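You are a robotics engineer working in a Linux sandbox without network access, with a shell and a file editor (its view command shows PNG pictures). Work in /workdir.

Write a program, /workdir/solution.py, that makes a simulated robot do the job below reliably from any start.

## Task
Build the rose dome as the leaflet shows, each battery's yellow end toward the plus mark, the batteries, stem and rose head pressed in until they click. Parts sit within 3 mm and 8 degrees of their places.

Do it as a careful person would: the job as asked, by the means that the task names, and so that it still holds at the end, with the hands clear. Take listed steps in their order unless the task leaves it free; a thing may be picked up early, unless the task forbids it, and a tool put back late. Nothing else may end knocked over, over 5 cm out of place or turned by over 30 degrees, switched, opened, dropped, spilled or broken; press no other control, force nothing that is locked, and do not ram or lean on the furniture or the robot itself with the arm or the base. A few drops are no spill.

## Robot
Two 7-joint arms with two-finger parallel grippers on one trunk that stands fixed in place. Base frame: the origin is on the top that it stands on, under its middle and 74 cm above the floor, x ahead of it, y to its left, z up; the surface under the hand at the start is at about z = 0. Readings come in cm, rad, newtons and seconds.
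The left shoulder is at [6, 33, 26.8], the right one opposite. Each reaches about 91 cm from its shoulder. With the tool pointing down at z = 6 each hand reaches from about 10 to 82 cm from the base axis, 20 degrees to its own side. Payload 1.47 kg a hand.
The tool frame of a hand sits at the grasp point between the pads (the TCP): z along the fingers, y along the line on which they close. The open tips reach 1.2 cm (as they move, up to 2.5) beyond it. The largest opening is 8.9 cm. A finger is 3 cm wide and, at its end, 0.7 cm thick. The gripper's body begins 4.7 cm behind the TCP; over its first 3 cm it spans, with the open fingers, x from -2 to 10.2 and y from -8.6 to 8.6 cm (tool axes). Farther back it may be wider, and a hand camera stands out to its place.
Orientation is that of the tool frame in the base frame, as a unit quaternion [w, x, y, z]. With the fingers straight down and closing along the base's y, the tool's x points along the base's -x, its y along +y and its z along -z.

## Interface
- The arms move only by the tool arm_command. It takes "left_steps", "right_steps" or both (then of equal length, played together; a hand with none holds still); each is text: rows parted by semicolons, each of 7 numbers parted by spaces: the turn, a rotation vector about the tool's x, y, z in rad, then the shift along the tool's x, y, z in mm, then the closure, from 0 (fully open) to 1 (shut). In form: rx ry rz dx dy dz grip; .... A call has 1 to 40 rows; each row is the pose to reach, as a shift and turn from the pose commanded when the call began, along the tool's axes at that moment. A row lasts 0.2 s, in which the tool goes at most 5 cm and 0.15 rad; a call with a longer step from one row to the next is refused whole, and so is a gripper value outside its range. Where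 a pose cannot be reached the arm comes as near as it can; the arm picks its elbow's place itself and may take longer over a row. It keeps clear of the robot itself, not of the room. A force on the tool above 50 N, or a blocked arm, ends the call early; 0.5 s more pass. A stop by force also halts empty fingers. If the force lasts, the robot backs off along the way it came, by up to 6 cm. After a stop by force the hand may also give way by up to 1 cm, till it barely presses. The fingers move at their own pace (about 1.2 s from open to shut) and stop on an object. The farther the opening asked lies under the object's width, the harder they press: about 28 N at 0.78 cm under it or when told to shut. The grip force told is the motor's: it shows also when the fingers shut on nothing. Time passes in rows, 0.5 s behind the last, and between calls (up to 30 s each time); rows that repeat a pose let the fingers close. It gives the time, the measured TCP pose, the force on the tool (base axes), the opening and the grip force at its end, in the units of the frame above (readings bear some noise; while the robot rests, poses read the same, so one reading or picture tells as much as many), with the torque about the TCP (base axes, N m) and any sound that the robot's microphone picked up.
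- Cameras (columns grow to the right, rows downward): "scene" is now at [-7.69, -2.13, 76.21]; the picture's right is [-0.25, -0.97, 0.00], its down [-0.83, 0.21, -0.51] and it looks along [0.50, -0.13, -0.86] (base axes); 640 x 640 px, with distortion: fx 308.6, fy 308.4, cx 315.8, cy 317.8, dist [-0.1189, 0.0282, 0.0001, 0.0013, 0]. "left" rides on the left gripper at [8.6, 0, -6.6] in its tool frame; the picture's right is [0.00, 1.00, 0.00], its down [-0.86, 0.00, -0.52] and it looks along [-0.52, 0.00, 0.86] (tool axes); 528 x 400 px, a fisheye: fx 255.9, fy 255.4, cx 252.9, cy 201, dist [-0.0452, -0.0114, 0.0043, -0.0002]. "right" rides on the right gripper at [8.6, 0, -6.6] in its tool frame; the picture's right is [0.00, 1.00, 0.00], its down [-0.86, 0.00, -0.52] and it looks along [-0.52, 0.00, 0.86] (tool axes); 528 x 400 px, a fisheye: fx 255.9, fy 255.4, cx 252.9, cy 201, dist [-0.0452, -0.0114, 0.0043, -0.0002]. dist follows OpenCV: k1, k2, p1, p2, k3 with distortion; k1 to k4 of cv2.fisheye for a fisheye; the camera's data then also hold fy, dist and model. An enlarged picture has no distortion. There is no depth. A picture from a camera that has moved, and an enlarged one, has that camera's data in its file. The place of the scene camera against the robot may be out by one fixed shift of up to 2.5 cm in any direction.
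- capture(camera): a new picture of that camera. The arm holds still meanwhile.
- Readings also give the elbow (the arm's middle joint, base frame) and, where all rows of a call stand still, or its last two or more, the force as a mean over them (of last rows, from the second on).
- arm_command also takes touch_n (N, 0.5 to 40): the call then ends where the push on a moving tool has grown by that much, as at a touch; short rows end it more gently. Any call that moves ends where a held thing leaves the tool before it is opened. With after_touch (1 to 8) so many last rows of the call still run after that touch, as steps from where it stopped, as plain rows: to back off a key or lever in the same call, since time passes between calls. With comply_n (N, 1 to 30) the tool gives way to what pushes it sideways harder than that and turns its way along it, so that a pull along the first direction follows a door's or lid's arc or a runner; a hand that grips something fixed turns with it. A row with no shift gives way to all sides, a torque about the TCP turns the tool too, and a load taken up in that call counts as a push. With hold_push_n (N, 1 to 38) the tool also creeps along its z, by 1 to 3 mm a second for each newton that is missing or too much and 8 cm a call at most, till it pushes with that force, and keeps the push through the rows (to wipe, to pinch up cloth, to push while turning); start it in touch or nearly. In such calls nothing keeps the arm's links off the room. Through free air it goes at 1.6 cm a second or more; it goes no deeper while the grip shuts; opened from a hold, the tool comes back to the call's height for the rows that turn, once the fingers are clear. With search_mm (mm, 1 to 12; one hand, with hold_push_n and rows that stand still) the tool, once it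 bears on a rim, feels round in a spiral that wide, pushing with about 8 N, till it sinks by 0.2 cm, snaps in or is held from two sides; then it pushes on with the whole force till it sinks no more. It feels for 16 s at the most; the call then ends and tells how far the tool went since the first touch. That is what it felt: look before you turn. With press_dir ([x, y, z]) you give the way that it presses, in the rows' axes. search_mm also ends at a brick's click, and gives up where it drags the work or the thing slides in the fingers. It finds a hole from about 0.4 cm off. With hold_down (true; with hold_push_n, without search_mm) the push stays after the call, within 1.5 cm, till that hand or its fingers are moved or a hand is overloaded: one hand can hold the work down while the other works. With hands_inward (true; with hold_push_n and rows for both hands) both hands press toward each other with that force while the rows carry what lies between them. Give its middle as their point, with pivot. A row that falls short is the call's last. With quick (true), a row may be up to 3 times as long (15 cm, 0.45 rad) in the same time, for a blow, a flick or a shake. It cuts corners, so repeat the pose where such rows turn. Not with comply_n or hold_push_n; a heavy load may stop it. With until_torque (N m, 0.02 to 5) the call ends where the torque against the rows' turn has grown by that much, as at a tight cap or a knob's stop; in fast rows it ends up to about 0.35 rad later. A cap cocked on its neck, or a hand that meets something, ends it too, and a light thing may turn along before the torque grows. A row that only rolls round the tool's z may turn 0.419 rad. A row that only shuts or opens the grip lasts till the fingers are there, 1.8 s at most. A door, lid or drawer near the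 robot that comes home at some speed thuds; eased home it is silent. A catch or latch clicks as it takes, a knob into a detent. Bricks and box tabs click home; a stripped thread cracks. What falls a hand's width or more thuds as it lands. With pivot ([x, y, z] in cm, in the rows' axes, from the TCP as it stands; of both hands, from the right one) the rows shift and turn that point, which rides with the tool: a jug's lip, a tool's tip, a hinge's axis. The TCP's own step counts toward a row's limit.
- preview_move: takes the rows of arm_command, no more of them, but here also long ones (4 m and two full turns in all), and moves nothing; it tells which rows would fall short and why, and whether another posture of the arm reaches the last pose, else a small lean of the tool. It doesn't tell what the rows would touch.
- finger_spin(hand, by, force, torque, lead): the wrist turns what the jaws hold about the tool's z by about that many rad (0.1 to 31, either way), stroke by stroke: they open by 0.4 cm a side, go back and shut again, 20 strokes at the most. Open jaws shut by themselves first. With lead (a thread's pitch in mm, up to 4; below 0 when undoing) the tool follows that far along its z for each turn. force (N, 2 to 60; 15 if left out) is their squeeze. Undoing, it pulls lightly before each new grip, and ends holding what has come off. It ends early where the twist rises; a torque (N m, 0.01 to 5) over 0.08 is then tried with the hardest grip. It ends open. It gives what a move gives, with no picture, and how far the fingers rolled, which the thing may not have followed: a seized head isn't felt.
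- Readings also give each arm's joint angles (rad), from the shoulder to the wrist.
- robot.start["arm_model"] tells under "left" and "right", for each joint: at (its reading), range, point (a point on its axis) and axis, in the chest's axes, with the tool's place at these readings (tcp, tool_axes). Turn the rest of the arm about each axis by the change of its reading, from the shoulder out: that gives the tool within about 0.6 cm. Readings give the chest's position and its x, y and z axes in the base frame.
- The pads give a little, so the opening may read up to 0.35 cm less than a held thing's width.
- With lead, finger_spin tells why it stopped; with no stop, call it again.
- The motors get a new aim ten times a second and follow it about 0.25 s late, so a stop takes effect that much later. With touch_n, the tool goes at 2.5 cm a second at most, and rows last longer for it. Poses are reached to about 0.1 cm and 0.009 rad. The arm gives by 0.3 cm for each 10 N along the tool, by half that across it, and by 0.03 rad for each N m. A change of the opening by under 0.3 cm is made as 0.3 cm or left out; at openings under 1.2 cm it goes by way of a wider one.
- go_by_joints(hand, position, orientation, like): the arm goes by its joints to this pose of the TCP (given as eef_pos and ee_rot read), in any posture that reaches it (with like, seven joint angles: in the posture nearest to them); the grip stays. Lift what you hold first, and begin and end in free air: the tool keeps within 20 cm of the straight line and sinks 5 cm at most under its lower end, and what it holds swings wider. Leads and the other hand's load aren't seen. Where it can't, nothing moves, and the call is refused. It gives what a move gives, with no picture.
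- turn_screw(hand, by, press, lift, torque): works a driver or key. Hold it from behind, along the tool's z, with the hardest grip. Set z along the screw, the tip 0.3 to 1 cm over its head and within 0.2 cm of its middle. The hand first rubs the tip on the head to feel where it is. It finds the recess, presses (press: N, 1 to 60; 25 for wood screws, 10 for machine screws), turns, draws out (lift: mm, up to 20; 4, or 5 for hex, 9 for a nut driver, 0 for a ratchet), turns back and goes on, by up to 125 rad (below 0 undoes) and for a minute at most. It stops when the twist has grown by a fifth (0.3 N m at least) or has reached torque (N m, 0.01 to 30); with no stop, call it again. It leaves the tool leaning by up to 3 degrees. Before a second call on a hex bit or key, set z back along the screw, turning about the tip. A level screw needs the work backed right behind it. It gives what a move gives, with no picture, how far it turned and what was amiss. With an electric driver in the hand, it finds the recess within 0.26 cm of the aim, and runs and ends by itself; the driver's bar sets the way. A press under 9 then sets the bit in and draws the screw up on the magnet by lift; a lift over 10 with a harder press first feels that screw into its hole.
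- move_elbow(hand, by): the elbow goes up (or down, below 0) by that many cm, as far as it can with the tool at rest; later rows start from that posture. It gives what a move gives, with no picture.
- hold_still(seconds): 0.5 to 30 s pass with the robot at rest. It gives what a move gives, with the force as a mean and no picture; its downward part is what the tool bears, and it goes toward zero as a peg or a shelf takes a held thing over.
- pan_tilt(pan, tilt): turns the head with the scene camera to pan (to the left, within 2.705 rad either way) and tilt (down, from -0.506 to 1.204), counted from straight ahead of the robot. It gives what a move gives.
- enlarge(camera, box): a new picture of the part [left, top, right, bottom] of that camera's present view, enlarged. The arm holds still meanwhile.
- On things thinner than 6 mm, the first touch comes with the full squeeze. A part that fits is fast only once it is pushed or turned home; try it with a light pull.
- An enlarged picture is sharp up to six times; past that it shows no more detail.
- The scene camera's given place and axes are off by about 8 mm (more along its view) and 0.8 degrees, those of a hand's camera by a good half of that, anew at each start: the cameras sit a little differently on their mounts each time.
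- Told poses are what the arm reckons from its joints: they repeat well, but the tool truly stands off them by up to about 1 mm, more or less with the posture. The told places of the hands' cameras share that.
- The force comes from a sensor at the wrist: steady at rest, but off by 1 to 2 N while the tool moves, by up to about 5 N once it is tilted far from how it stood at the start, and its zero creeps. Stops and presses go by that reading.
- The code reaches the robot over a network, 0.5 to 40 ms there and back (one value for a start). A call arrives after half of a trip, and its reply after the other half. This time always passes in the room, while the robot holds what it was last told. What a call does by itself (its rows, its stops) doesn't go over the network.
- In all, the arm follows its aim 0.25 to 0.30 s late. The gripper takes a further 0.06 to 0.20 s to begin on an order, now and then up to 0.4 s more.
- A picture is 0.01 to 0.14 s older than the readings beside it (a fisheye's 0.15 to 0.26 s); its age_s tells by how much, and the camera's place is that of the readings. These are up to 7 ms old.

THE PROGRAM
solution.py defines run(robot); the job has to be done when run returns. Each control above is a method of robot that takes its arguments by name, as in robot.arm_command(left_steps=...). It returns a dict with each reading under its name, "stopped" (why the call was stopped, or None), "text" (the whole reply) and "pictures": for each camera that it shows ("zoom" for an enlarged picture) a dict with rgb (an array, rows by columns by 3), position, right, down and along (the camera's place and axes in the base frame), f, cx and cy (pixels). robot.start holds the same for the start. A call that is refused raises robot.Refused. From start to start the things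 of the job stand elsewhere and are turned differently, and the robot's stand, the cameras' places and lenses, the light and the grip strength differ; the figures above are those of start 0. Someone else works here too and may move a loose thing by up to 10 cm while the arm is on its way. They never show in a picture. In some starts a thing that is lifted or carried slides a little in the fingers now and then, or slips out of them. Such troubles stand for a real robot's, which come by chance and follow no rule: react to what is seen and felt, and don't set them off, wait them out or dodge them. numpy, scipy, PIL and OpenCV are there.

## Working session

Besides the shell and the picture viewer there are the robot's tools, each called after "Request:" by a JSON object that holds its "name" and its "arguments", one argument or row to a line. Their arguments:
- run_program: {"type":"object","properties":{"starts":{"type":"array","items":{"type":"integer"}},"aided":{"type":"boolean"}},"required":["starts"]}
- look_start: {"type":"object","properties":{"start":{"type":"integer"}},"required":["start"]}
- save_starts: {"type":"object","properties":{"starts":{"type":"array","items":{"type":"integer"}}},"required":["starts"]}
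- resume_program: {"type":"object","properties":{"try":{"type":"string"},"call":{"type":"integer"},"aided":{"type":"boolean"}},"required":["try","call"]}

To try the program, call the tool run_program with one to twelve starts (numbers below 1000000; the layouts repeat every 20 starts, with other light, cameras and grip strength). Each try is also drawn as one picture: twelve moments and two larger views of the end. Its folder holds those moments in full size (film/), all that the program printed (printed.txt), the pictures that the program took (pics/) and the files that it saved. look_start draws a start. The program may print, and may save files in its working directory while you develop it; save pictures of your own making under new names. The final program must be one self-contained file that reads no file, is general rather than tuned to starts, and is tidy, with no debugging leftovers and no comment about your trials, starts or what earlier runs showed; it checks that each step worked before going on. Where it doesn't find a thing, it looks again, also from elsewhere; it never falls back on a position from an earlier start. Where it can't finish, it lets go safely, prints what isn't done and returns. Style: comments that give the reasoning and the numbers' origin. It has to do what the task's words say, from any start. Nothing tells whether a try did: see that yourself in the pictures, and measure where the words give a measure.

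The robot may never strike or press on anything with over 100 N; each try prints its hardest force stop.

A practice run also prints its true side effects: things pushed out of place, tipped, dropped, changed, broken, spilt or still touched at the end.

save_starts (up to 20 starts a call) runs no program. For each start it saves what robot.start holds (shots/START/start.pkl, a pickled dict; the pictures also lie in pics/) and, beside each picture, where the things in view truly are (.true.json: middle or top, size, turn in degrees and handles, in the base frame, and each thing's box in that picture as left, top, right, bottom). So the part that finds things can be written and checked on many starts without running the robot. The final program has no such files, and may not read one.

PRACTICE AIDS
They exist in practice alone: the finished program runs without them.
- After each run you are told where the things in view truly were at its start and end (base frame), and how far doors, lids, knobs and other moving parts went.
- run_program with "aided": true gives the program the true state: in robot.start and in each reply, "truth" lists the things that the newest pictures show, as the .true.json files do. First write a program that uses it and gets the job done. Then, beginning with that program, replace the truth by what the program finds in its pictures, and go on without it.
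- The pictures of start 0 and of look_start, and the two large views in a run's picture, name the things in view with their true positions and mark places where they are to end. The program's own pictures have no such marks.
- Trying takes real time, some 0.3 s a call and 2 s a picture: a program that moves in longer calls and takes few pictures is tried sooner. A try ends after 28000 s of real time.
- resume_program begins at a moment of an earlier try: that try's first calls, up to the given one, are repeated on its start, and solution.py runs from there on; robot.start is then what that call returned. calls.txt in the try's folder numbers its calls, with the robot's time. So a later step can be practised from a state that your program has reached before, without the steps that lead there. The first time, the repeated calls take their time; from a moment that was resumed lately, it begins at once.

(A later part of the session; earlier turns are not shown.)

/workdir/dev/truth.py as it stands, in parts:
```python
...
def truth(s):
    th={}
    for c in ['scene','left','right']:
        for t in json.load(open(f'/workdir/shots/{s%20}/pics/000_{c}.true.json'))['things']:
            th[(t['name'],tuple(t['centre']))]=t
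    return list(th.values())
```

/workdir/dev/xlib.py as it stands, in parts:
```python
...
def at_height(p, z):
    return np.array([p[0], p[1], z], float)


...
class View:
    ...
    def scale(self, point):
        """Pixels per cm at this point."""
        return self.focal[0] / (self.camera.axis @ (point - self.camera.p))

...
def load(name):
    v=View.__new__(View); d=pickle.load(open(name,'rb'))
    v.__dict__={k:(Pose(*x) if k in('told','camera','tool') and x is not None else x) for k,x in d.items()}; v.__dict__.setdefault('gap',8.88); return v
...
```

```bash
cd /workdir; cat dev/x_exp.py; cat dev/mkx.sh dev/mosaic.py dev/truth.py dev/rose0.py; tail -45 dev/survey_prog.py
```

```text
# scratch cell for experiments with the truth
import pickle, time
from PIL import Image
np.set_printoptions(precision=3,suppress=True,linewidth=200)
_log=[None]
def log(*a):
    if _log[0] is None: _log[0]=open('log.txt','a')
    print(*a,file=_log[0],flush=True)
def keep(name,view):
    Image.fromarray(view.rgb).save(name+'.png'); pickle.dump({k:((v.p,v.R) if isinstance(v,Pose) else v) for k,v in view.__dict__.items() if k!='shades'},open(name+'.pkl','wb'))
def load(name):
    v=View.__new__(View); d=pickle.load(open(name,'rb'))
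    v.__dict__={k:(Pose(*x) if k in('told','camera','tool') and x is not None else x) for k,x in d.items()}; v.__dict__.setdefault('gap',8.88); return v
CAM=Pose([8.62,0,-6.55],Rotation.from_matrix(np.array([[0,1,0],[-.856,0,-.517],[-.517,0,.856]]).T).as_matrix())
class XCell:
    def __init__(s,robot):
        for n in('left','right'):
            if n not in robot.start['pictures']:
                r=robot.capture(camera=n); robot.start['pictures'][n]=r['pictures'][n]
        s.robot=robot; s.last=robot.start; s.hands=[Hand(s,'left'),Hand(s,'right')]; s.L,s.Rt=s.hands
        s.obs={'table':lambda p:p[...,2],'wall':lambda p:76-p[...,0],'mast':cylinder([0,0],5,4.5),'neck':cylinder([0,0],3.5,8),'bar':block(Pose([-1,0,8.7]),np.array([7,1.8,1.2])),'post':block(Pose([-9.5,0,45],rot(-.26*Y)),np.array([1.2,1,37]))}
        s.T={}
        s.update()
    def update(s):
        k=0
        for t in s.last.get('truth',[]):
            n=t['name'].split()[-1]
            if n=='battery': n+=str(k); k+=1
            if n=='block': continue
            s.T[n]=t; c=np.array(t['centre']); sz=np.array(t['size'])
            if n in('base','cover','dome','stem','ring','head'): s.obs[n]=cylinder(c,sz[0]/2,c[2]+sz[2]/2)
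            elif n=='leaflet':
                P=upright(c,np.radians(t['yaw'])+np.pi/2); s.obs[n]=block(P*Pose([6,0,-6],rot(.62*Y)),np.array([6,21,18]))
            else: s.obs[n]=block(upright(c,np.radians(t['yaw'])),sz/2)
    def obstacles(s,ignore=()): return [o for n,o in s.obs.items() if n not in ignore]
    def go(s,h,ways,gap=None,ignore=()):
        c,q=h.postures(ways,h.gap if gap is None else gap,ignore=ignore)
        for i in np.argsort(c)[:5]:
            if np.isfinite(c[i]) and h.travel(ways[i][0],q[i]):
                log('go',h.name,ways[i][0].p,'cost %.2f'%c[i],'dq',np.abs(h.q-q[i]).max().round(2),'err',(h.pose.p-ways[i][0].p),s.last['clock']); return i
        log('NO WAY',h.name,ways[0][0].p,np.sort(c)[:3]); return None
    def park(s,h):
        sg=1 if h.name=='left' else -1
        s.go(h,[[Pose([14,sg*68,36],pointing_down(a))] for a in np.arange(0,6.28,.5)])
    def shot(s,h,P,rad):
        tool=h.pose; cam=tool*CAM
        v=View(dict(s.robot.start['pictures'].get(h.name) or FISH,position=cam.p,right=cam.R[:,0],down=cam.R[:,1],along=cam.R[:,2]))
        u=v.pixels(np.array(P,float)); w=max(256*rad/length(P-cam.p),44)
        r=s.robot.enlarge(camera=h.name,box=[max(0,int(u[0]-w)),max(0,int(u[1]-w)),min(528,int(u[0]+w)),min(400,int(u[1]+w))])
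        s.zoomreply=r
        return View(r['pictures']['zoom'],h.mount,tool,h.gap)
    def look(s,h,P,dist,elev,sides,rad,name=None):
        # camera looks at P from bearing side at this elevation
        ways=[]
        for a in sides:
            d=heading(a)*np.cos(elev)+UP*np.sin(elev)
            R=pointing_down(a,np.radians(58.9)-elev)
            ways.append([Pose(np.array(P)+d*dist-R@CAM.p,R)])
        if s.go(h,ways) is None: return None
        v=s.shot(h,np.array(P,float),rad)
        if name: keep(name,v)
        return v
FISH=dict(rgb=np.zeros((400,528,3),np.uint8),f=255.9,fy=255.4,cx=252.9,cy=201,dist=np.array([-0.0452,-0.0114,0.0043,-0.0002]),model='fisheye')
ALL=np.arange(0,6.28,.3927)

def draw(view,pose,outline,name=None,im=None,col=(255,0,255)):
    im=view.rgb.copy() if im is None else im
    for u in in_picture(view,pose,outline)[1]: cv2.circle(im,(int(round(u[0]*16)),int(round(u[1]*16))),20,col,-1,cv2.LINE_AA,4)
    if name: Image.fromarray(im).save(name+'.png')
    return im
def xcal(c,h,tag=''):
    t=c.T['base']; B=upright(at_height(t['centre'],0),np.radians(t['yaw'])); V=[];P=[]
    out=bearing(B.p-h.chain.shoulder)
    for k,(a,e,d,off) in enumerate([(-2.0,59,24,0),(-1.0,80,22,9),(0,59,30,-11),(0,45,20,0),(1.0,75,26,-9),(2.0,59,22,9)]):
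        ways=[]
        for da in (0,.3,-.3,.6,-.6):
            s=out+a+da; e_=np.radians(e); dd=heading(s)*np.cos(e_)+UP*np.sin(e_); R=pointing_down(s,np.radians(58.9)-e_)
            ways.append([Pose(B.p+3*UP+dd*d-R@CAM.p+off*R[:,1],R)])
        for w in ways:
            if c.go(h,[w]) is not None: break
        else: continue
        v=c.shot(h,B.p+3*UP,6.5); keep(f'cal{h.name}{k}{tag}',v)
        p,_=search(v,base_outline,[B],1.5); p,s=fit([v],base_outline,p,[1,1,1,.05,.05,.1]); V.append(v);P.append(p); log('  view',k,p.p,round(s,2))
    h.mount,B=calibrate(V,P,base_outline); log('MOUNT',h.name,h.mount.p,rotvec(h.mount.R),'base',B.p,np.degrees(B.yaw).round(2),'true',t['centre'],t['yaw'])
    return B

def st(h,tag=''):
    r=h.cell.last
    log(tag,'p',h.pose.p,'gap',h.gap,'ff',h.reading('finger_force'),'F',h.force,'M',h.reading('moment'),'stop',(r['stopped'] or '')[:75],{k:v for k,v in r.items() if k not in('text','pictures','truth','stopped','chest position','chest axes','head pan, tilt','clock','stops so far') and not k.startswith(('left','right','stopped'))})
def tpose(t):
    c=np.array(t['centre']); return upright([c[0],c[1],t['foot_top_z'][0]],np.radians(t['yaw']))
def look_truth(c,cam='scene',show=()):
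    c.last=dict(c.last,truth=c.robot.capture(camera=cam)['truth']); c.update()
    for t in c.last['truth']:
        if any(s in t['name'] for s in show): log('   TRUTH',t['name'],t['centre'],t['yaw'],t['tilt'],t['foot_top_z'])
def xplan(c,hands,P,grips,seats,gap,up,ignore=(),hover=8):
    best=None
    for h in hands:
        ways=[[(P*g).shifted(hover*UP),P*g] for g in grips]
        c1,q1=h.postures(ways,gap,ignore=ignore,other=False)
        ways2=[[(s*g).shifted(up*UP),s*g] for g in grips for s in seats]
        c2,q2=h.postures(ways2,gap,ignore=('base','cover','stem','ring','dome','pair','trio','star','head')+tuple(ignore),other=False)
        tot=c1[:,None]+c2.reshape(len(grips),-1); i,j=np.unravel_index(tot.argmin(),tot.shape)
        if best is None or tot[i,j]<best[0]: best=(tot[i,j],h,grips[i],seats[j],q1[i],q2[i*len(seats)+j])
    log('plan',best[0],best[1].name); assert np.isfinite(best[0])
    return best[1:]
def xpark(c,h):
    sg=1 if h.name=='left' else -1
    if length(h.pose.p-[-4,sg*74,38])>5: h.go([[Pose([-4,sg*74,38],pointing_down(a))] for a in ALL])
def grip_at(tipz,gap,yaw,lean=0.,shift=(0,0,0)):
    R=pointing_down(yaw,lean); return Pose(np.array(shift)+tipz*UP-R[:,2]*tip_reach(gap),R)
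def xpick(c,h,P,g,q,gap,close,hover=8,lift=10):
    xpark(c,h.other); h.set_gap(gap)
    assert h.travel((P*g).shifted(hover*UP),q)
    h.line((P*g).shifted(1.5*UP)); h.line(P*g,step=.5,touch_n=8); st(h,'down')
    h.set_gap(close); st(h,'closed'); h.line(h.aim.shifted(lift*UP),step=1.5); st(h,'lifted')
def xpress(h,limit,ref,zero,step=6):
    out=h.aim.p-h.chain.shoulder; ff=out*[1,1,0]*out[2]/(out[0]**2+out[1]**2)
    for i in range(14):
        felt=h.force-zero
        if felt[2]>limit-2: break
        dz=min(step,limit-felt[2])*.03
        h.send([h.aim.shifted(-dz*UP+dz*ff+.01*felt*[1,1,0])]) if False else None
        to=h.aim.shifted(-dz*UP+dz*ff+.01*felt*[1,1,0]); h.cell.last=h.robot.arm_command(**{f'{h.name}_steps':h.rows([to])}); h.aim=to
        r=h.cell.last
        log('   press aim',h.aim.p-ref,'at',h.pose.p-ref,'F',h.force-zero,'M',h.reading('moment'),h.gap,r['stopped'],r.get('heard'))
        if r['stopped']: h.aim=h.pose; break
        if r.get('heard'): return True
    return False
def xrelax(h):
    to=Pose(h.pose.p,h.aim.R); h.cell.last=h.robot.arm_command(**{f'{h.name}_steps':h.rows([to])}); h.aim=to; st(h,'relaxed')

def xtruth(c,start):
    import sys; sys.path.insert(0,'/workdir/dev'); from truth import truth
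    c.last=dict(c.last,truth=truth(start)); c.update()
def xplace(c,h,seat,g,q2,up,gap,off=(0,0,0),name='',snap=False,search=True):
    T=(seat*g).shifted(np.array(off))
    assert h.travel(T.shifted((up+2)*UP),q2); keep(name+'0',h.shot(seat.p+up*UP,6))
    h.line(T.shifted(up*UP)); zero=h.force
    stop=h.line(T.shifted(-.3*UP),step=.3,touch_n=3); st(h,'touch'); log('above seat',h.pose.p-T.p)
    if h.pose.p[2]-T.p[2]>(1.2 if snap else .3) and search:
        keep(name+'1',h.shot(seat.p+up*UP,4))
        h.send([h.aim]*3,hold_push_n=6,search_mm=4); st(h,'search'); log('above seat',h.pose.p-T.p)
        h.line(Pose(at_height(h.pose.p,T.p[2]-.3),T.R),step=.3,touch_n=3); st(h,'touch'); log('above seat',h.pose.p-T.p)
    if snap: xpress(h,42,T.p,zero,5); xrelax(h)
    h.set_gap(gap); st(h,'open'); h.line(h.aim.shifted(9*UP)); keep(name+'2',h.shot(seat.p,6))

def meet(views,pixels):
    A=np.zeros((3,3));b=np.zeros(3)
    for v,u in zip(views,pixels):
        d=v.rays(u); Q=np.eye(3)-np.outer(d,d); A+=Q; b+=Q@v.camera.p
    return np.linalg.solve(A,b)
def red(v):
    s=v.shades; m=(s[...,0]-np.maximum(s[...,1],s[...,2])>.55).astype(np.uint8)
    n,lab,st,cen=cv2.connectedComponentsWithStats(m); k=1+st[1:,4].argmax()
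    hull=cv2.convexHull(np.argwhere(lab==k)[:,::-1].astype(np.int32)); M=cv2.moments(hull)
    return np.array([M['m10'],M['m01']])/M['m00'],M['m00']
def smodel(d):
    h,r,ri=d
    return lambda eye: np.vstack([flanks(0,h,r,GREEN,eye),rim(0,r,GREEN,eye,1 if eye[2]>0 else -1,n=24)]+([rim(0,ri,DARK,n=16)] if eye[2]<-2 else []))
def rose(V):
    c=[red(v) for v in V]; C=meet(V,[a for a,_ in c])
    log('C',C,[np.sqrt(a/np.pi).round(2)/v.scale(C) for (_,a),v in zip(c,V)],[ (v.pixels(C)-u)/v.scale(C) for (u,_),v in zip(c,V)])
    k=np.arange(1500)+.5; D=heading(k*2.39996)*np.sqrt(1-(1-2*k/1500)**2)[:,None]+UP*(1-2*k/1500)[:,None]
    sc=0
    for v in V:
        g=v.shades[...,1]-v.shades[...,0]; g=cv2.GaussianBlur(np.clip(g-np.median(g),0,.3),(0,0),.35*v.scale(C)); P=C-3.6*D
        u=v.pixels(P); hid=(length(u-v.pixels(C))<2.2*v.scale(C))&(D@v.camera.axis<0)
        sc=sc+np.where(hid,.08,sample(g,u[:,None])[:,0])
    d=D[sc.argmax()]; log('dir',d,sc.max())
    return Pose(C-4.2*d,between(UP,d)),C

SOCK=smodel([1.2,.635,.35])
def xmounts(c,f):
    for h,m in zip(c.hands,pickle.load(open(f,'rb'))): h.mount=Pose(*m)
#!/bin/bash
# usage: mkx.sh <<EOF (experiment body)
cd /workdir; cat dev/a_geom.py dev/b_arm.py dev/c_cam.py $(ls dev/d_*.py 2>/dev/null) dev/x_exp.py > dev/xlib.py; cat dev/xlib.py - > solution.py; python3 -c "import solution"
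import sys; sys.path.insert(0,'dev')
from xlib import *
xs=np.arange(80,-12,-.25); ys=np.arange(68,-72,-.25)
G=np.stack([*np.meshgrid(xs,ys,indexing='ij'),np.zeros((len(xs),len(ys)))],-1)
ims=[]
for s in map(int,sys.argv[1:]):
    best=np.full(G.shape[:2],1e9); out=np.zeros((*G.shape[:2],3),np.uint8)
    for k in range(7):
        v=load(f'sv/{s}/w{k}.pkl'); ok=v.shows(G); d=np.where(ok,length(G-v.camera.p),1e9); im=sample(v.rgb,v.pixels(G))
        m=d<best; out[m]=im[m]; best=np.minimum(best,d)
    cv2.putText(out,str(s),(5,20),0,.7,(255,0,255),2); ims.append(out)
Image.fromarray(np.vstack([np.hstack(ims[i:i+3]) for i in range(0,len(ims),3)])).save('/tmp/m.png')
import json,pickle
def truth(s):
    th={}
    for c in ['scene','left','right']:
        for t in json.load(open(f'/workdir/shots/{s%20}/pics/000_{c}.true.json'))['things']:
            th[(t['name'],tuple(t['centre']))]=t
    return list(th.values())
import sys,glob; sys.path.insert(0,'dev')
from xlib import *
from cal0 import bundle
def meet(views,pixels):
    A=np.zeros((3,3));b=np.zeros(3)
    for v,u in zip(views,pixels):
        d=v.rays(u); Q=np.eye(3)-np.outer(d,d); A+=Q; b+=Q@v.camera.p
    return np.linalg.solve(A,b)
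def red(v):
    s=v.shades; m=(s[...,0]-np.maximum(s[...,1],s[...,2])>.55).astype(np.uint8)
    n,lab,st,cen=cv2.connectedComponentsWithStats(m); k=1+st[1:,4].argmax()
    hull=cv2.convexHull(np.argwhere(lab==k)[:,::-1].astype(np.int32)); M=cv2.moments(hull)
    return np.array([M['m10'],M['m01']])/M['m00'],M['m00']
def model(d):
    h,r,ri=d
    return lambda eye: np.vstack([flanks(0,h,r,GREEN,eye),rim(0,r,GREEN,eye,1 if eye[2]>0 else -1,n=24)]+([rim(0,ri,DARK,n=16)] if eye[2]<-2 else []))
def rose(V):
    c=[red(v) for v in V]; C=meet(V,[a for a,_ in c])
    print('C',C,[np.sqrt(a/np.pi).round(2)/v.scale(C) for (_,a),v in zip(c,V)],[ (v.pixels(C)-u)/v.scale(C) for (u,_),v in zip(c,V)])
    k=np.arange(1500)+.5; D=heading(k*2.39996)*np.sqrt(1-(1-2*k/1500)**2)[:,None]+UP*(1-2*k/1500)[:,None]
    sc=0
    for v in V:
        g=cv2.GaussianBlur(np.clip(v.shades[...,1]-v.shades[...,0],0,.25),(0,0),.35*v.scale(C)); P=C-3.6*D
        u=v.pixels(P); hid=(length(u-v.pixels(C))<2.2*v.scale(C))&(D@v.camera.axis<0)
        sc=sc+np.where(hid,.08,sample(g,u[:,None])[:,0])
    d=D[sc.argmax()]; print('dir',d,sc.max())
    return Pose(C-4.2*d,between(UP,d)),C
if __name__=='__main__':
    V=[load(f'runs/007_start10/head_{k}.pkl') for k in range(3)]
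    P,C=rose(V); V=V[::2]; M=V[0].told.inverse()*V[0].camera
    P,M,d=bundle(V,model,np.array([1.2,.65,.35]),P,M,(1,1,1,.2,.2,.2),False,reach=.4)
    print(P.axis,P.inverse()(C))
    for k,v in enumerate(V): draw(v,P,model(d),f'/tmp/r{k}')
    V=[load(f'runs/006_start2/head_{k}.pkl') for k in 'st']; M=Pose(*pickle.load(open('/tmp/MR.pkl','rb'))) if glob.glob('/tmp/MR.pkl') else Pose()
    P,C=rose(V); M=V[0].told.inverse()*V[0].camera
    P,M,d=bundle(V,model,np.array([1.2,.65,.35]),P,M,(1,1,1,.2,.2,.2),False,reach=.4)
    print(P.axis,P.inverse()(C))
    for k,v in enumerate(V): draw(v,P,model(d),f'/tmp/r{k+2}')
def xpress(h,limit,ref,zero,step=6):
    out=h.aim.p-h.chain.shoulder; ff=out*[1,1,0]*out[2]/(out[0]**2+out[1]**2)
    for i in range(14):
        felt=h.force-zero
        if felt[2]>limit-2: break
        dz=min(step,limit-felt[2])*.03
        h.send([h.aim.shifted(-dz*UP+dz*ff+.01*felt*[1,1,0])]) if False else None
        to=h.aim.shifted(-dz*UP+dz*ff+.01*felt*[1,1,0]); h.cell.last=h.robot.arm_command(**{f'{h.name}_steps':h.rows([to])}); h.aim=to
        r=h.cell.last
        log('   press aim',h.aim.p-ref,'at',h.pose.p-ref,'F',h.force-zero,'M',h.reading('moment'),h.gap,r['stopped'],r.get('heard'))
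        if r['stopped']: h.aim=h.pose; break
        if r.get('heard'): return True
    return False
def xrelax(h):
    to=Pose(h.pose.p,h.aim.R); h.cell.last=h.robot.arm_command(**{f'{h.name}_steps':h.rows([to])}); h.aim=to; st(h,'relaxed')

def xtruth(c,start):
    import sys; sys.path.insert(0,'/workdir/dev'); from truth import truth
    c.last=dict(c.last,truth=truth(start)); c.update()
def xplace(c,h,seat,g,q2,up,gap,off=(0,0,0),name='',snap=False,search=True):
    T=(seat*g).shifted(np.array(off))
    assert h.travel(T.shifted((up+2)*UP),q2,True); keep(name+'0',h.shot(seat.p+up*UP,6))
    h.line(T.shifted(up*UP)); zero=h.force
    stop=h.line(T.shifted(-.3*UP),step=.3,touch_n=3); st(h,'touch'); log('above seat',h.pose.p-T.p)
    if h.pose.p[2]-T.p[2]>(1.2 if snap else .3) and search:
        keep(name+'1',h.shot(seat.p+up*UP,4))
        h.send([h.aim]*3,hold_push_n=6,search_mm=4); st(h,'search'); log('above seat',h.pose.p-T.p)
        h.line(Pose(at_height(h.pose.p,T.p[2]-.3),T.R),step=.3,touch_n=3); st(h,'touch'); log('above seat',h.pose.p-T.p)
    if snap: xpress(h,42,T.p,zero,5); xrelax(h)
    h.set_gap(gap); st(h,'open'); h.line(h.aim.shifted(9*UP)); keep(name+'2',h.shot(seat.p,6))
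def run(robot):
    c=XCell(robot); L,R=c.hands; full=dict(c.obs)
    c.obs={k:c.obs[k] for k in('table','wall','mast','neck','bar','post')}
    for h in c.hands: h.line(Pose(at_height(h.aim.p,38),h.aim.R),step=4)
    c.obs['slab']=lambda p:np.where(np.hypot(p[...,0]-6,np.abs(p[...,1])-33)<15,50,p[...,2]-27)
    def top(h,x,y,name):
        ok=h.go_look([np.array([x,y,55.])],np.array([x,y,0.])); log(name,ok,h.q,c.last['clock'])
        keep(name,h.shot(np.array([x,y,0.]),31))
    xpark(c,R)
    top(L,52,36,'w0'); top(L,26,44,'w1'); top(L,22,8,'w2')
    xpark(c,L)
    top(R,46,-2,'w3'); top(R,44,-36,'w4'); top(R,24,-48,'w5'); top(R,16,-14,'w6')
    if abs(c.T['base']['centre'][0]-23.3)<.1:
        c.obs=full; xcal(c,R); xpark(c,R); xcal(c,L)
        pickle.dump([(h.mount.p,h.mount.R) for h in c.hands],open('mounts.pkl','wb'))
```

View /workdir/start0/pics/000_scene.png

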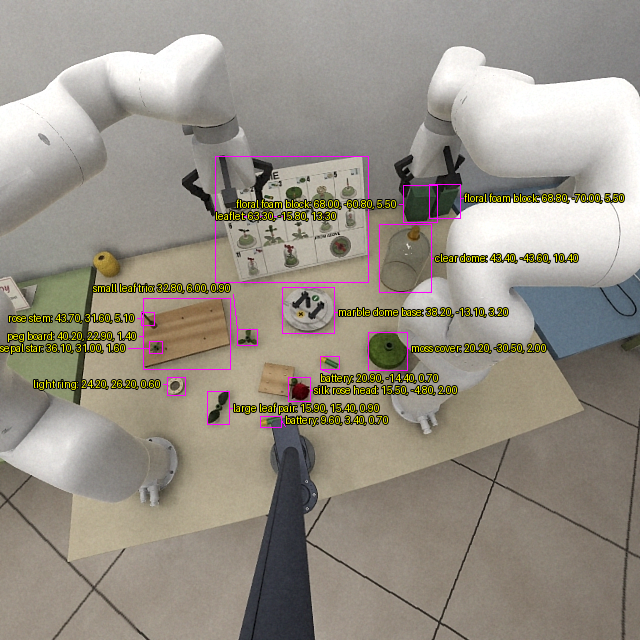

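```bash
cd /workdir; cat dev/mont.py; python3 dev/mont.py /tmp/m.png 3 640 sv/0/w0.png sv/0/w1.png sv/0/w2.png sv/0/w3.png sv/0/w4.png sv/0/w6.png; python3 -c "
import sys; sys.path.insert(0,'dev')
from xlib import *
v=load('sv/0/w3.pkl'); print(v.rgb.shape,v.focal,v.centre,v.camera.p,v.camera.R,v.scale(at_height(v.camera.p,0)))
from truth import truth
for t in truth(0): print(t)
"
```

```text
import sys
from PIL import Image,ImageDraw
# usage: mont.py out cols size [rot] files...
out,cols,size=sys.argv[1],int(sys.argv[2]),int(sys.argv[3]); fs=sys.argv[4:]; rot=False
if fs[0]=='rot': rot=True; fs=fs[1:]
W=Image.new('RGB',(cols*size,size*((len(fs)+cols-1)//cols)))
for i,f in enumerate(fs):
    im=Image.open(f).convert('RGB')
    if rot: im=im.rotate(180)
    s=size/max(im.size); im=im.resize((int(im.size[0]*s),int(im.size[1]*s)),Image.LANCZOS)
    ImageDraw.Draw(im).text((2,2),'/'.join(f.split('/')[-2:])[-34:-4],fill=(255,0,255))
    W.paste(im,(size*(i%cols),size*(i//cols)))
W.save(out)
(528, 528, 3) [330.4 330.4] [263.6 406.4] [45.92 -1.82 55.03] [[ 0.501 -0.84  -0.207]
 [-0.865 -0.488 -0.116]
 [-0.003  0.238 -0.971]] 6.181295039991026
{'name': 'marble dome base', 'centre': [38.2, -13.1, 3.2], 'size': [14.8, 14.8, 6.4], 'yaw': 128.0, 'tilt': 0, 'foot_top_z': [0.0, 6.4], 'box': [382, 35, 470, 142]}
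{'name': 'moss cover', 'centre': [20.2, -30.5, 2.0], 'size': [10.5, 10.5, 4.0], 'yaw': -97.0, 'tilt': 0, 'foot_top_z': [0.0, 4.0], 'box': [297, -63, 396, 11]}
{'name': 'light ring', 'centre': [24.2, 26.2, 0.6], 'size': [4.6, 4.6, 1.1], 'yaw': -146.0, 'tilt': 0, 'foot_top_z': [0.0, 1.1]}
{'name': 'large leaf pair', 'centre': [15.9, 15.4, 0.9], 'size': [9.2, 3.0, 1.9], 'yaw': 141.0, 'tilt': 0, 'foot_top_z': [0.0, 1.9]}
{'name': 'small leaf trio', 'centre': [32.8, 6.0, 0.9], 'size': [5.1, 5.5, 1.8], 'yaw': 101.0, 'tilt': 0, 'foot_top_z': [0.0, 1.8], 'box': [477, 72, 501, 110]}
{'name': 'sepal star', 'centre': [36.1, 31.0, 1.6], 'size': [3.5, 3.6, 1.2], 'yaw': 112.0, 'tilt': 0, 'foot_top_z': [1.0, 2.2]}
{'name': 'clear dome', 'centre': [43.4, -43.6, 10.4], 'size': [12.1, 12.1, 20.8], 'yaw': 69.0, 'tilt': 0, 'foot_top_z': [0.0, 20.8], 'box': [187, 59, 316, 177]}
{'name': 'satin bow', 'centre': [27.1, -57.3, 1.4], 'size': [9.5, 8.0, 2.7], 'yaw': 65.0, 'tilt': 0, 'foot_top_z': [0.0, 2.7], 'box': [110, -25, 196, 43]}
{'name': 'battery', 'centre': [20.9, -14.4, 0.7], 'size': [4.9, 1.4, 1.5], 'yaw': 47.0, 'tilt': 0, 'foot_top_z': [0.0, 1.5], 'box': [410, -14, 440, 19]}
{'name': 'battery', 'centre': [9.6, 3.4, 0.7], 'size': [4.9, 1.4, 1.5], 'yaw': 90.0, 'tilt': 0, 'foot_top_z': [0.0, 1.5]}
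{'name': 'rose stem', 'centre': [43.7, 31.6, 5.1], 'size': [1.3, 1.3, 7.7], 'yaw': -87.0, 'tilt': 0, 'foot_top_z': [1.2, 8.9]}
{'name': 'silk rose head', 'centre': [15.5, -4.8, 2.0], 'size': [5.1, 5.1, 6.3], 'yaw': 95.0, 'tilt': 78, 'foot_top_z': [-2.1, 6.2], 'box': [438, -20, 479, 25]}
{'name': 'leaflet', 'centre': [63.3, -15.8, 13.3], 'size': [42.0, 19.3, 26.5], 'yaw': -89.0, 'tilt': 0, 'foot_top_z': [0.0, 26.5], 'box': [280, 164, 515, 372]}
{'name': 'floral foam block', 'centre': [68.0, -60.8, 5.5], 'size': [7.5, 5.5, 11.0], 'yaw': -99.0, 'tilt': 0, 'foot_top_z': [0.0, 11.0], 'box': [128, 219, 185, 288]}
{'name': 'peg board', 'centre': [40.2, 22.9, 1.4], 'size': [24.0, 16.0, 2.8], 'yaw': -87.0, 'tilt': 0, 'foot_top_z': [0.0, 2.8], 'box': [470, 79, 522, 168]}
{'name': 'floral foam block', 'centre': [68.8, -70.0, 5.5], 'size': [7.5, 5.5, 11.0], 'yaw': -86.0, 'tilt': 0, 'foot_top_z': [0.0, 11.0], 'box': [81, 220, 143, 285]}
```

View /tmp/m.png

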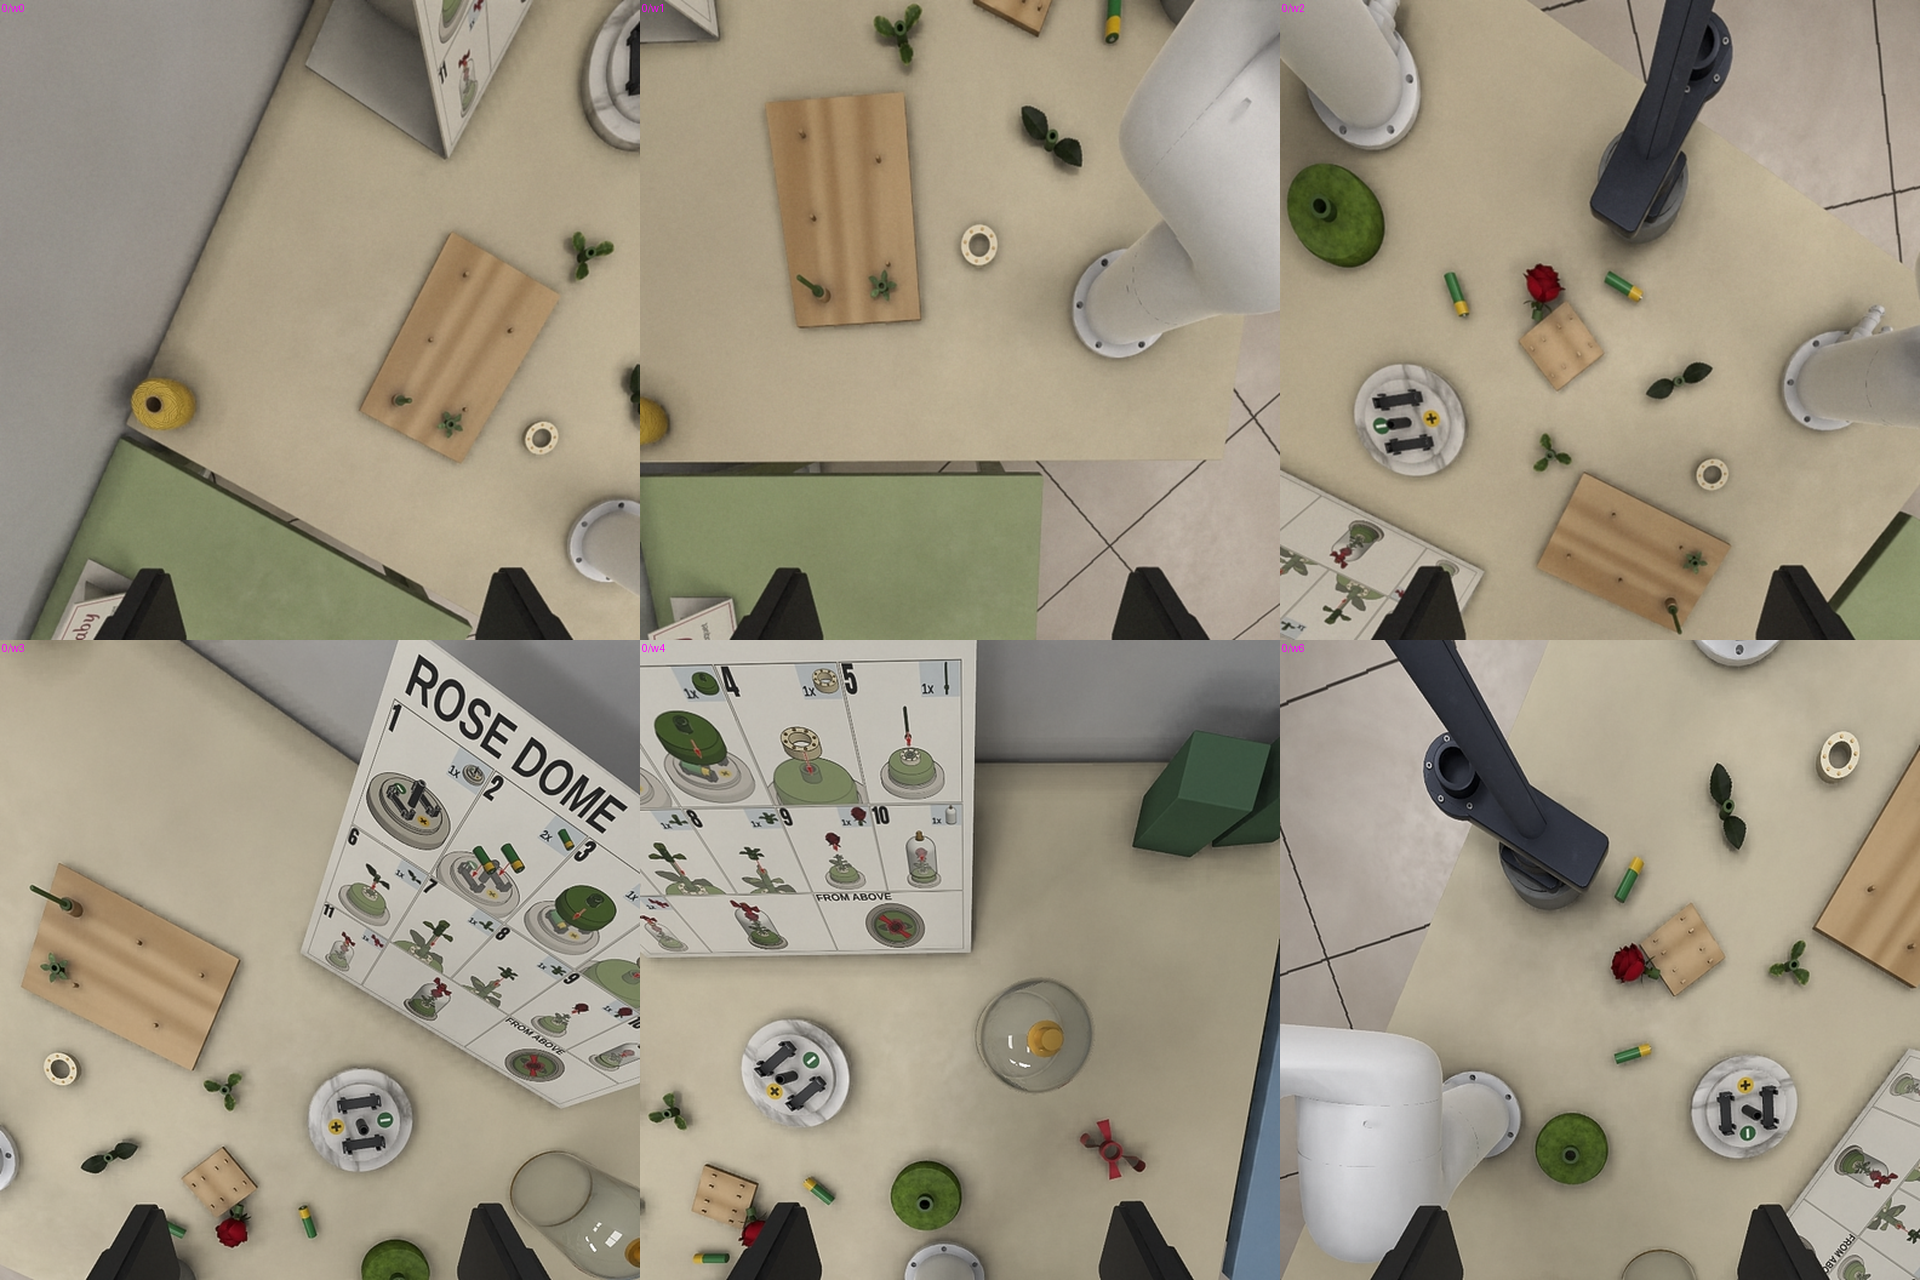

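```bash
cd /workdir; ls runs/006_start2 runs/007_start10 runs/019_start12 | grep -v pkl | tr '\n' ' '; python3 - <<'E'
import sys; sys.path.insert(0,'dev')
from truth import truth
import collections
for s in range(20):
    T=truth(s)
    print(s,' '.join(f"{t['name'].split()[-1][:4]}({t['centre'][0]:.0f},{t['centre'][1]:.0f},{t['foot_top_z'][0]:.1f}{',t%d'%t['tilt'] if t['tilt'] else ''})" for t in sorted(T,key=lambda t:t['name'].split()[-1])))
E
```

```text
runs/006_start2: battery0_s.png battery0_t.png bow_s.png bow_t.png cal0.png cal1.png cal2.png cal3.png cal4.png cal5.png cal6.png cal7.png cal8.png cal9.png calls.txt cover_s.png cover_t.png dome_s.png dome_t.png film film.png head_s.png head_t.png log.txt mast.png pair_s.png pair_t.png pics printed.txt ring_s.png ring_t.png solution.py star_s.png star_t.png stem_s.png stem_t.png trio_s.png trio_t.png  runs/007_start10: battery0_0.png battery0_1.png battery0_2.png bow_0.png bow_1.png bow_2.png calleft0.png calleft1.png calleft2.png calleft3.png calleft4.png calleft5.png calls.txt calright0.png calright1.png calright2.png calright3.png calright4.png calright5.png cover_0.png cover_1.png cover_2.png dome_0.png dome_1.png dome_2.png film film.png head_0.png head_1.png head_2.png knob_0.png knob_1.png log.txt pair_0.png pair_1.png pair_2.png pics printed.txt ring_0.png ring_1.png ring_2.png scene.png solution.py star_0.png star_1.png stem_0.png stem_1.png stem_2.png trio_0.png trio_1.png trio_2.png  runs/019_start12: calls.txt cover0.png cover2.png coverh.png film film.png log.txt pair0.png pair2.png pairh.png pics printed.txt ring0.png ring2.png ringh.png solution.py star0.png star2.png starh.png stem0.png stem2.png stemh.png trio0.png trio1.png trio2.png trioh.png 0 base(38,-13,0.0) batt(21,-14,0.0) batt(10,3,0.0) bloc(68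,-61,0.0) bloc(69,-70,0.0) boar(40,23,0.0) bow(27,-57,0.0) cove(20,-30,0.0) dome(43,-44,0.0) head(16,-5,-2.1,t78) leaf(63,-16,0.0) pair(16,15,0.0) ring(24,26,0.0) star(36,31,1.0) stem(44,32,1.2) trio(33,6,0.0)
1 base(33,2,0.0) batt(16,1,0.0) batt(47,5,0.0) boar(44,36,0.0) bow(33,-33,0.0) cove(17,-16,0.0) dome(39,-15,0.0) head(58,44,-2.2,t77) leaf(64,8,0.0) pair(19,31,0.0) rest(28,20,0.0) ring(29,28,0.0) star(49,12,0.0) stem(48,44,1.2) trio(35,47,-0.2,t5)
2 base(22,-1,0.0) batt(37,10,0.0) batt(25,48,0.0) boar(46,40,0.0) bow(23,-31,0.0) cove(44,-6,0.0) dome(48,-33,0.0) head(31,28,-0.8,t123) leaf(66,1,0.0) pair(42,50,1.0) rest(29,27,0.0) ring(34,44,0.0) star(50,10,0.0) stem(50,48,1.2) trio(43,22,0.0)
3 base(43,2,0.0) batt(22,-8,0.0) batt(28,-7,0.0) boar(44,36,0.0) bow(30,-20,0.0) cove(11,-12,0.0) dome(45,-24,0.0) head(32,18,-1.5,t84) leaf(68,-4,0.0) pair(9,13,0.0) rest(26,21,0.0) ring(64,32,0.0) star(45,19,0.0) stem(48,44,1.2) trio(34,56,0.0)
4 base(22,-12,0.0) batt(26,1,0.0) batt(35,-12,0.0) bloc(68,-56,0.0) bloc(69,-65,0.0) boar(39,26,0.0) bow(16,-51,0.0) cove(3,-22,0.0) dome(42,-43,0.0) head(49,34,-2.2,t77) leaf(62,-17,0.0) pair(43,8,0.0) ring(38,-27,0.0) star(38,-5,0.0) stem(43,34,1.2) trio(34,45,0.0)
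5 base(39,-12,0.0) batt(41,4,0.0) batt(12,-1,0.0) boar(45,34,0.0) bow(29,-35,0.0) cove(20,-20,0.0) dome(44,-36,0.0) head(22,16,-0.2,t80) leaf(61,-2,0.0) pair(31,30,0.0) rest(22,16,0.0) ring(22,-0,0.0) star(8,14,0.0) stem(48,42,1.2) trio(44,38,1.0)
6 base(28,-10,0.0) batt(19,18,0.0) batt(31,8,0.0) boar(39,26,0.0) bow(21,-50,0.0) cove(8,-17,0.0) dome(32,-35,0.0) head(18,23,-2.2,t77) leaf(60,-12,0.0) pair(43,0,0.0) rest(23,10,0.0) ring(14,3,0.0) star(61,29,0.0) stem(43,34,1.2) trio(44,12,-0.1,t2)
7 base(35,-6,0.0) batt(35,-22,0.0) batt(62,25,0.0) boar(44,26,0.0) bow(30,-40,0.0) cove(24,-24,0.0) dome(46,-28,0.0) head(23,21,-2.2,t77) leaf(66,-3,0.0) pair(38,35,1.0) rest(16,-0,0.0) ring(49,-14,0.0) star(33,11,0.0) stem(48,34,1.2) trio(19,0,0.8)
8 base(37,6,0.0) batt(23,-2,0.0) batt(27,25,0.0) boar(45,35,0.0) bow(31,-28,0.0) cove(16,-18,0.0) dome(47,-33,0.0) head(9,12,-2.2,t77) leaf(58,0,0.0) pair(29,40,0.0) rest(17,10,0.0) ring(31,32,0.0) star(28,20,0.0) stem(50,43,1.2) trio(50,33,1.0)
9 base(19,-7,0.0) batt(23,-25,0.0) batt(45,-6,0.0) boar(46,28,0.0) bow(17,-43,0.0) cove(47,-22,0.0) dome(50,-41,0.0) head(50,14,-1.1,t73) leaf(67,-7,0.0) pair(30,38,0.0) rest(28,10,0.0) ring(22,22,0.0) star(9,8,0.0) stem(50,37,1.2) trio(46,27,1.0)
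10 base(37,14,0.0) batt(23,11,0.0) batt(51,22,0.0) boar(44,46,0.0) bow(15,-15,0.0) cove(17,-0,0.0) dome(48,-20,0.0) head(58,45,-2.2,t77) leaf(67,10,0.0) pair(58,51,0.0) rest(28,30,0.0) ring(35,-10,0.0) star(18,40,0.0) stem(48,54,1.2) trio(33,32,0.0)
11 base(36,-2,0.0) batt(30,-14,0.0) batt(44,12,0.0) boar(50,33,0.0) bow(31,-43,0.0) cove(18,-22,0.0) dome(47,-26,0.0) head(60,30,-1.3,t88) leaf(68,-7,0.0) pair(46,42,1.0) rest(28,14,0.0) ring(11,7,0.0) star(22,24,0.0) stem(53,42,1.2) trio(36,24,0.0)
12 base(23,-12,0.0) batt(18,5,0.0) batt(36,4,0.0) boar(48,29,0.0) bow(19,-44,0.0) cove(28,-30,0.0) dome(44,-22,0.0) head(29,28,-2.2,t77) leaf(68,-9,0.0) pair(43,27,1.0) rest(28,10,0.0) ring(52,5,0.0) star(41,-6,0.0) stem(50,38,1.2) trio(40,10,0.0)
13 base(37,-11,0.0) batt(23,-10,0.0) batt(26,7,0.0) boar(38,34,0.0) bow(38,-38,0.0) cove(12,-13,0.0) dome(56,-32,0.0) head(50,13,-2.2,t77) leaf(67,-2,0.0) pair(25,38,0.0) rest(28,14,0.0) ring(55,24,0.0) star(64,31,0.0) stem(44,41,1.2) trio(30,27,1.0)
14 base(15,10,0.0) batt(19,-12,0.0) batt(39,7,0.0) boar(39,43,0.0) bow(21,-29,0.0) cove(35,-6,0.0) dome(45,-29,0.0) head(29,34,-1.2,t111) leaf(60,6,0.0) pair(36,19,0.0) rest(23,28,0.0) ring(29,8,0.0) star(16,37,0.0) stem(44,51,1.2) trio(20,48,0.0)
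15 base(35,5,0.0) batt(42,17,0.0) batt(48,2,0.0) boar(44,36,0.0) bow(20,-10,0.0) cove(37,-14,0.0) dome(55,-30,0.0) head(55,47,-2.2,t77) leaf(66,7,0.0) pair(17,30,0.0) rest(28,20,0.0) ring(49,-16,0.0) star(50,14,0.0) stem(48,44,1.2) trio(60,38,0.0)
16 base(28,-2,0.0) batt(45,9,0.0) batt(14,11,0.0) boar(38,31,0.0) bow(27,-37,0.0) cove(5,-16,0.0) dome(43,-36,0.0) head(34,28,-0.1,t86) leaf(61,-2,0.0) pair(56,27,0.0) rest(23,14,0.0) ring(39,-18,0.0) star(44,-6,0.0) stem(42,40,1.2) trio(40,20,1.0)
17 base(35,-12,0.0) batt(50,2,0.0) batt(43,6,0.0) boar(44,25,0.0) bow(40,-56,0.0) cove(25,-32,0.0) dome(41,-30,0.0) head(20,17,-2.2,t77) leaf(68,-10,0.0) pair(61,26,0.0) rest(25,12,0.0) ring(16,-11,0.0) star(70,22,0.0) stem(47,34,1.2) trio(25,31,0.0)
18 base(22,6,0.0) batt(42,-0,0.0) batt(41,16,0.0) boar(44,36,0.0) bow(30,-24,0.0) cove(46,-15,0.0) dome(51,-34,0.0) head(32,30,-1.7,t136) leaf(64,-1,0.0) pair(40,27,1.0) rest(29,25,0.0) ring(15,21,0.0) star(59,30,0.0) stem(48,44,1.2) trio(27,45,0.0)
19 base(36,13,0.0) batt(48,18,0.0) batt(42,26,0.0) boar(44,44,0.0) bow(10,-13,0.0) cove(40,-3,0.0) dome(38,-19,0.0) head(26,48,-2.2,t77) leaf(66,16,0.0) pair(50,34,1.0) rest(28,30,0.0) ring(20,4,0.0) star(24,16,0.0) stem(48,52,1.2) trio(18,37,0.0)
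```

```bash
cd /workdir; r=runs/007_start10; python3 dev/mont.py /tmp/m.png 5 400 $r/pair_0.png $r/pair_1.png $r/pair_2.png $r/trio_0.png $r/trio_1.png $r/trio_2.png $r/star_0.png $r/star_1.png $r/bow_0.png $r/bow_1.png $r/bow_2.png $r/ring_0.png $r/ring_1.png $r/battery0_0.png $r/battery0_1.png $r/cover_1.png $r/stem_1.png $r/knob_0.png $r/head_0.png $r/head_1.png; r=runs/019_start12; python3 dev/mont.py /tmp/m2.png 5 400 $r/coverh.png $r/cover0.png $r/ringh.png $r/ring0.png $r/stemh.png $r/stem0.png $r/pairh.png $r/pair0.png $r/trioh.png $r/trio0.png $r/starh.png $r/star0.png $r/star2.png $r/ring2.png $r/stem2.png
```

```text
(no output)
```

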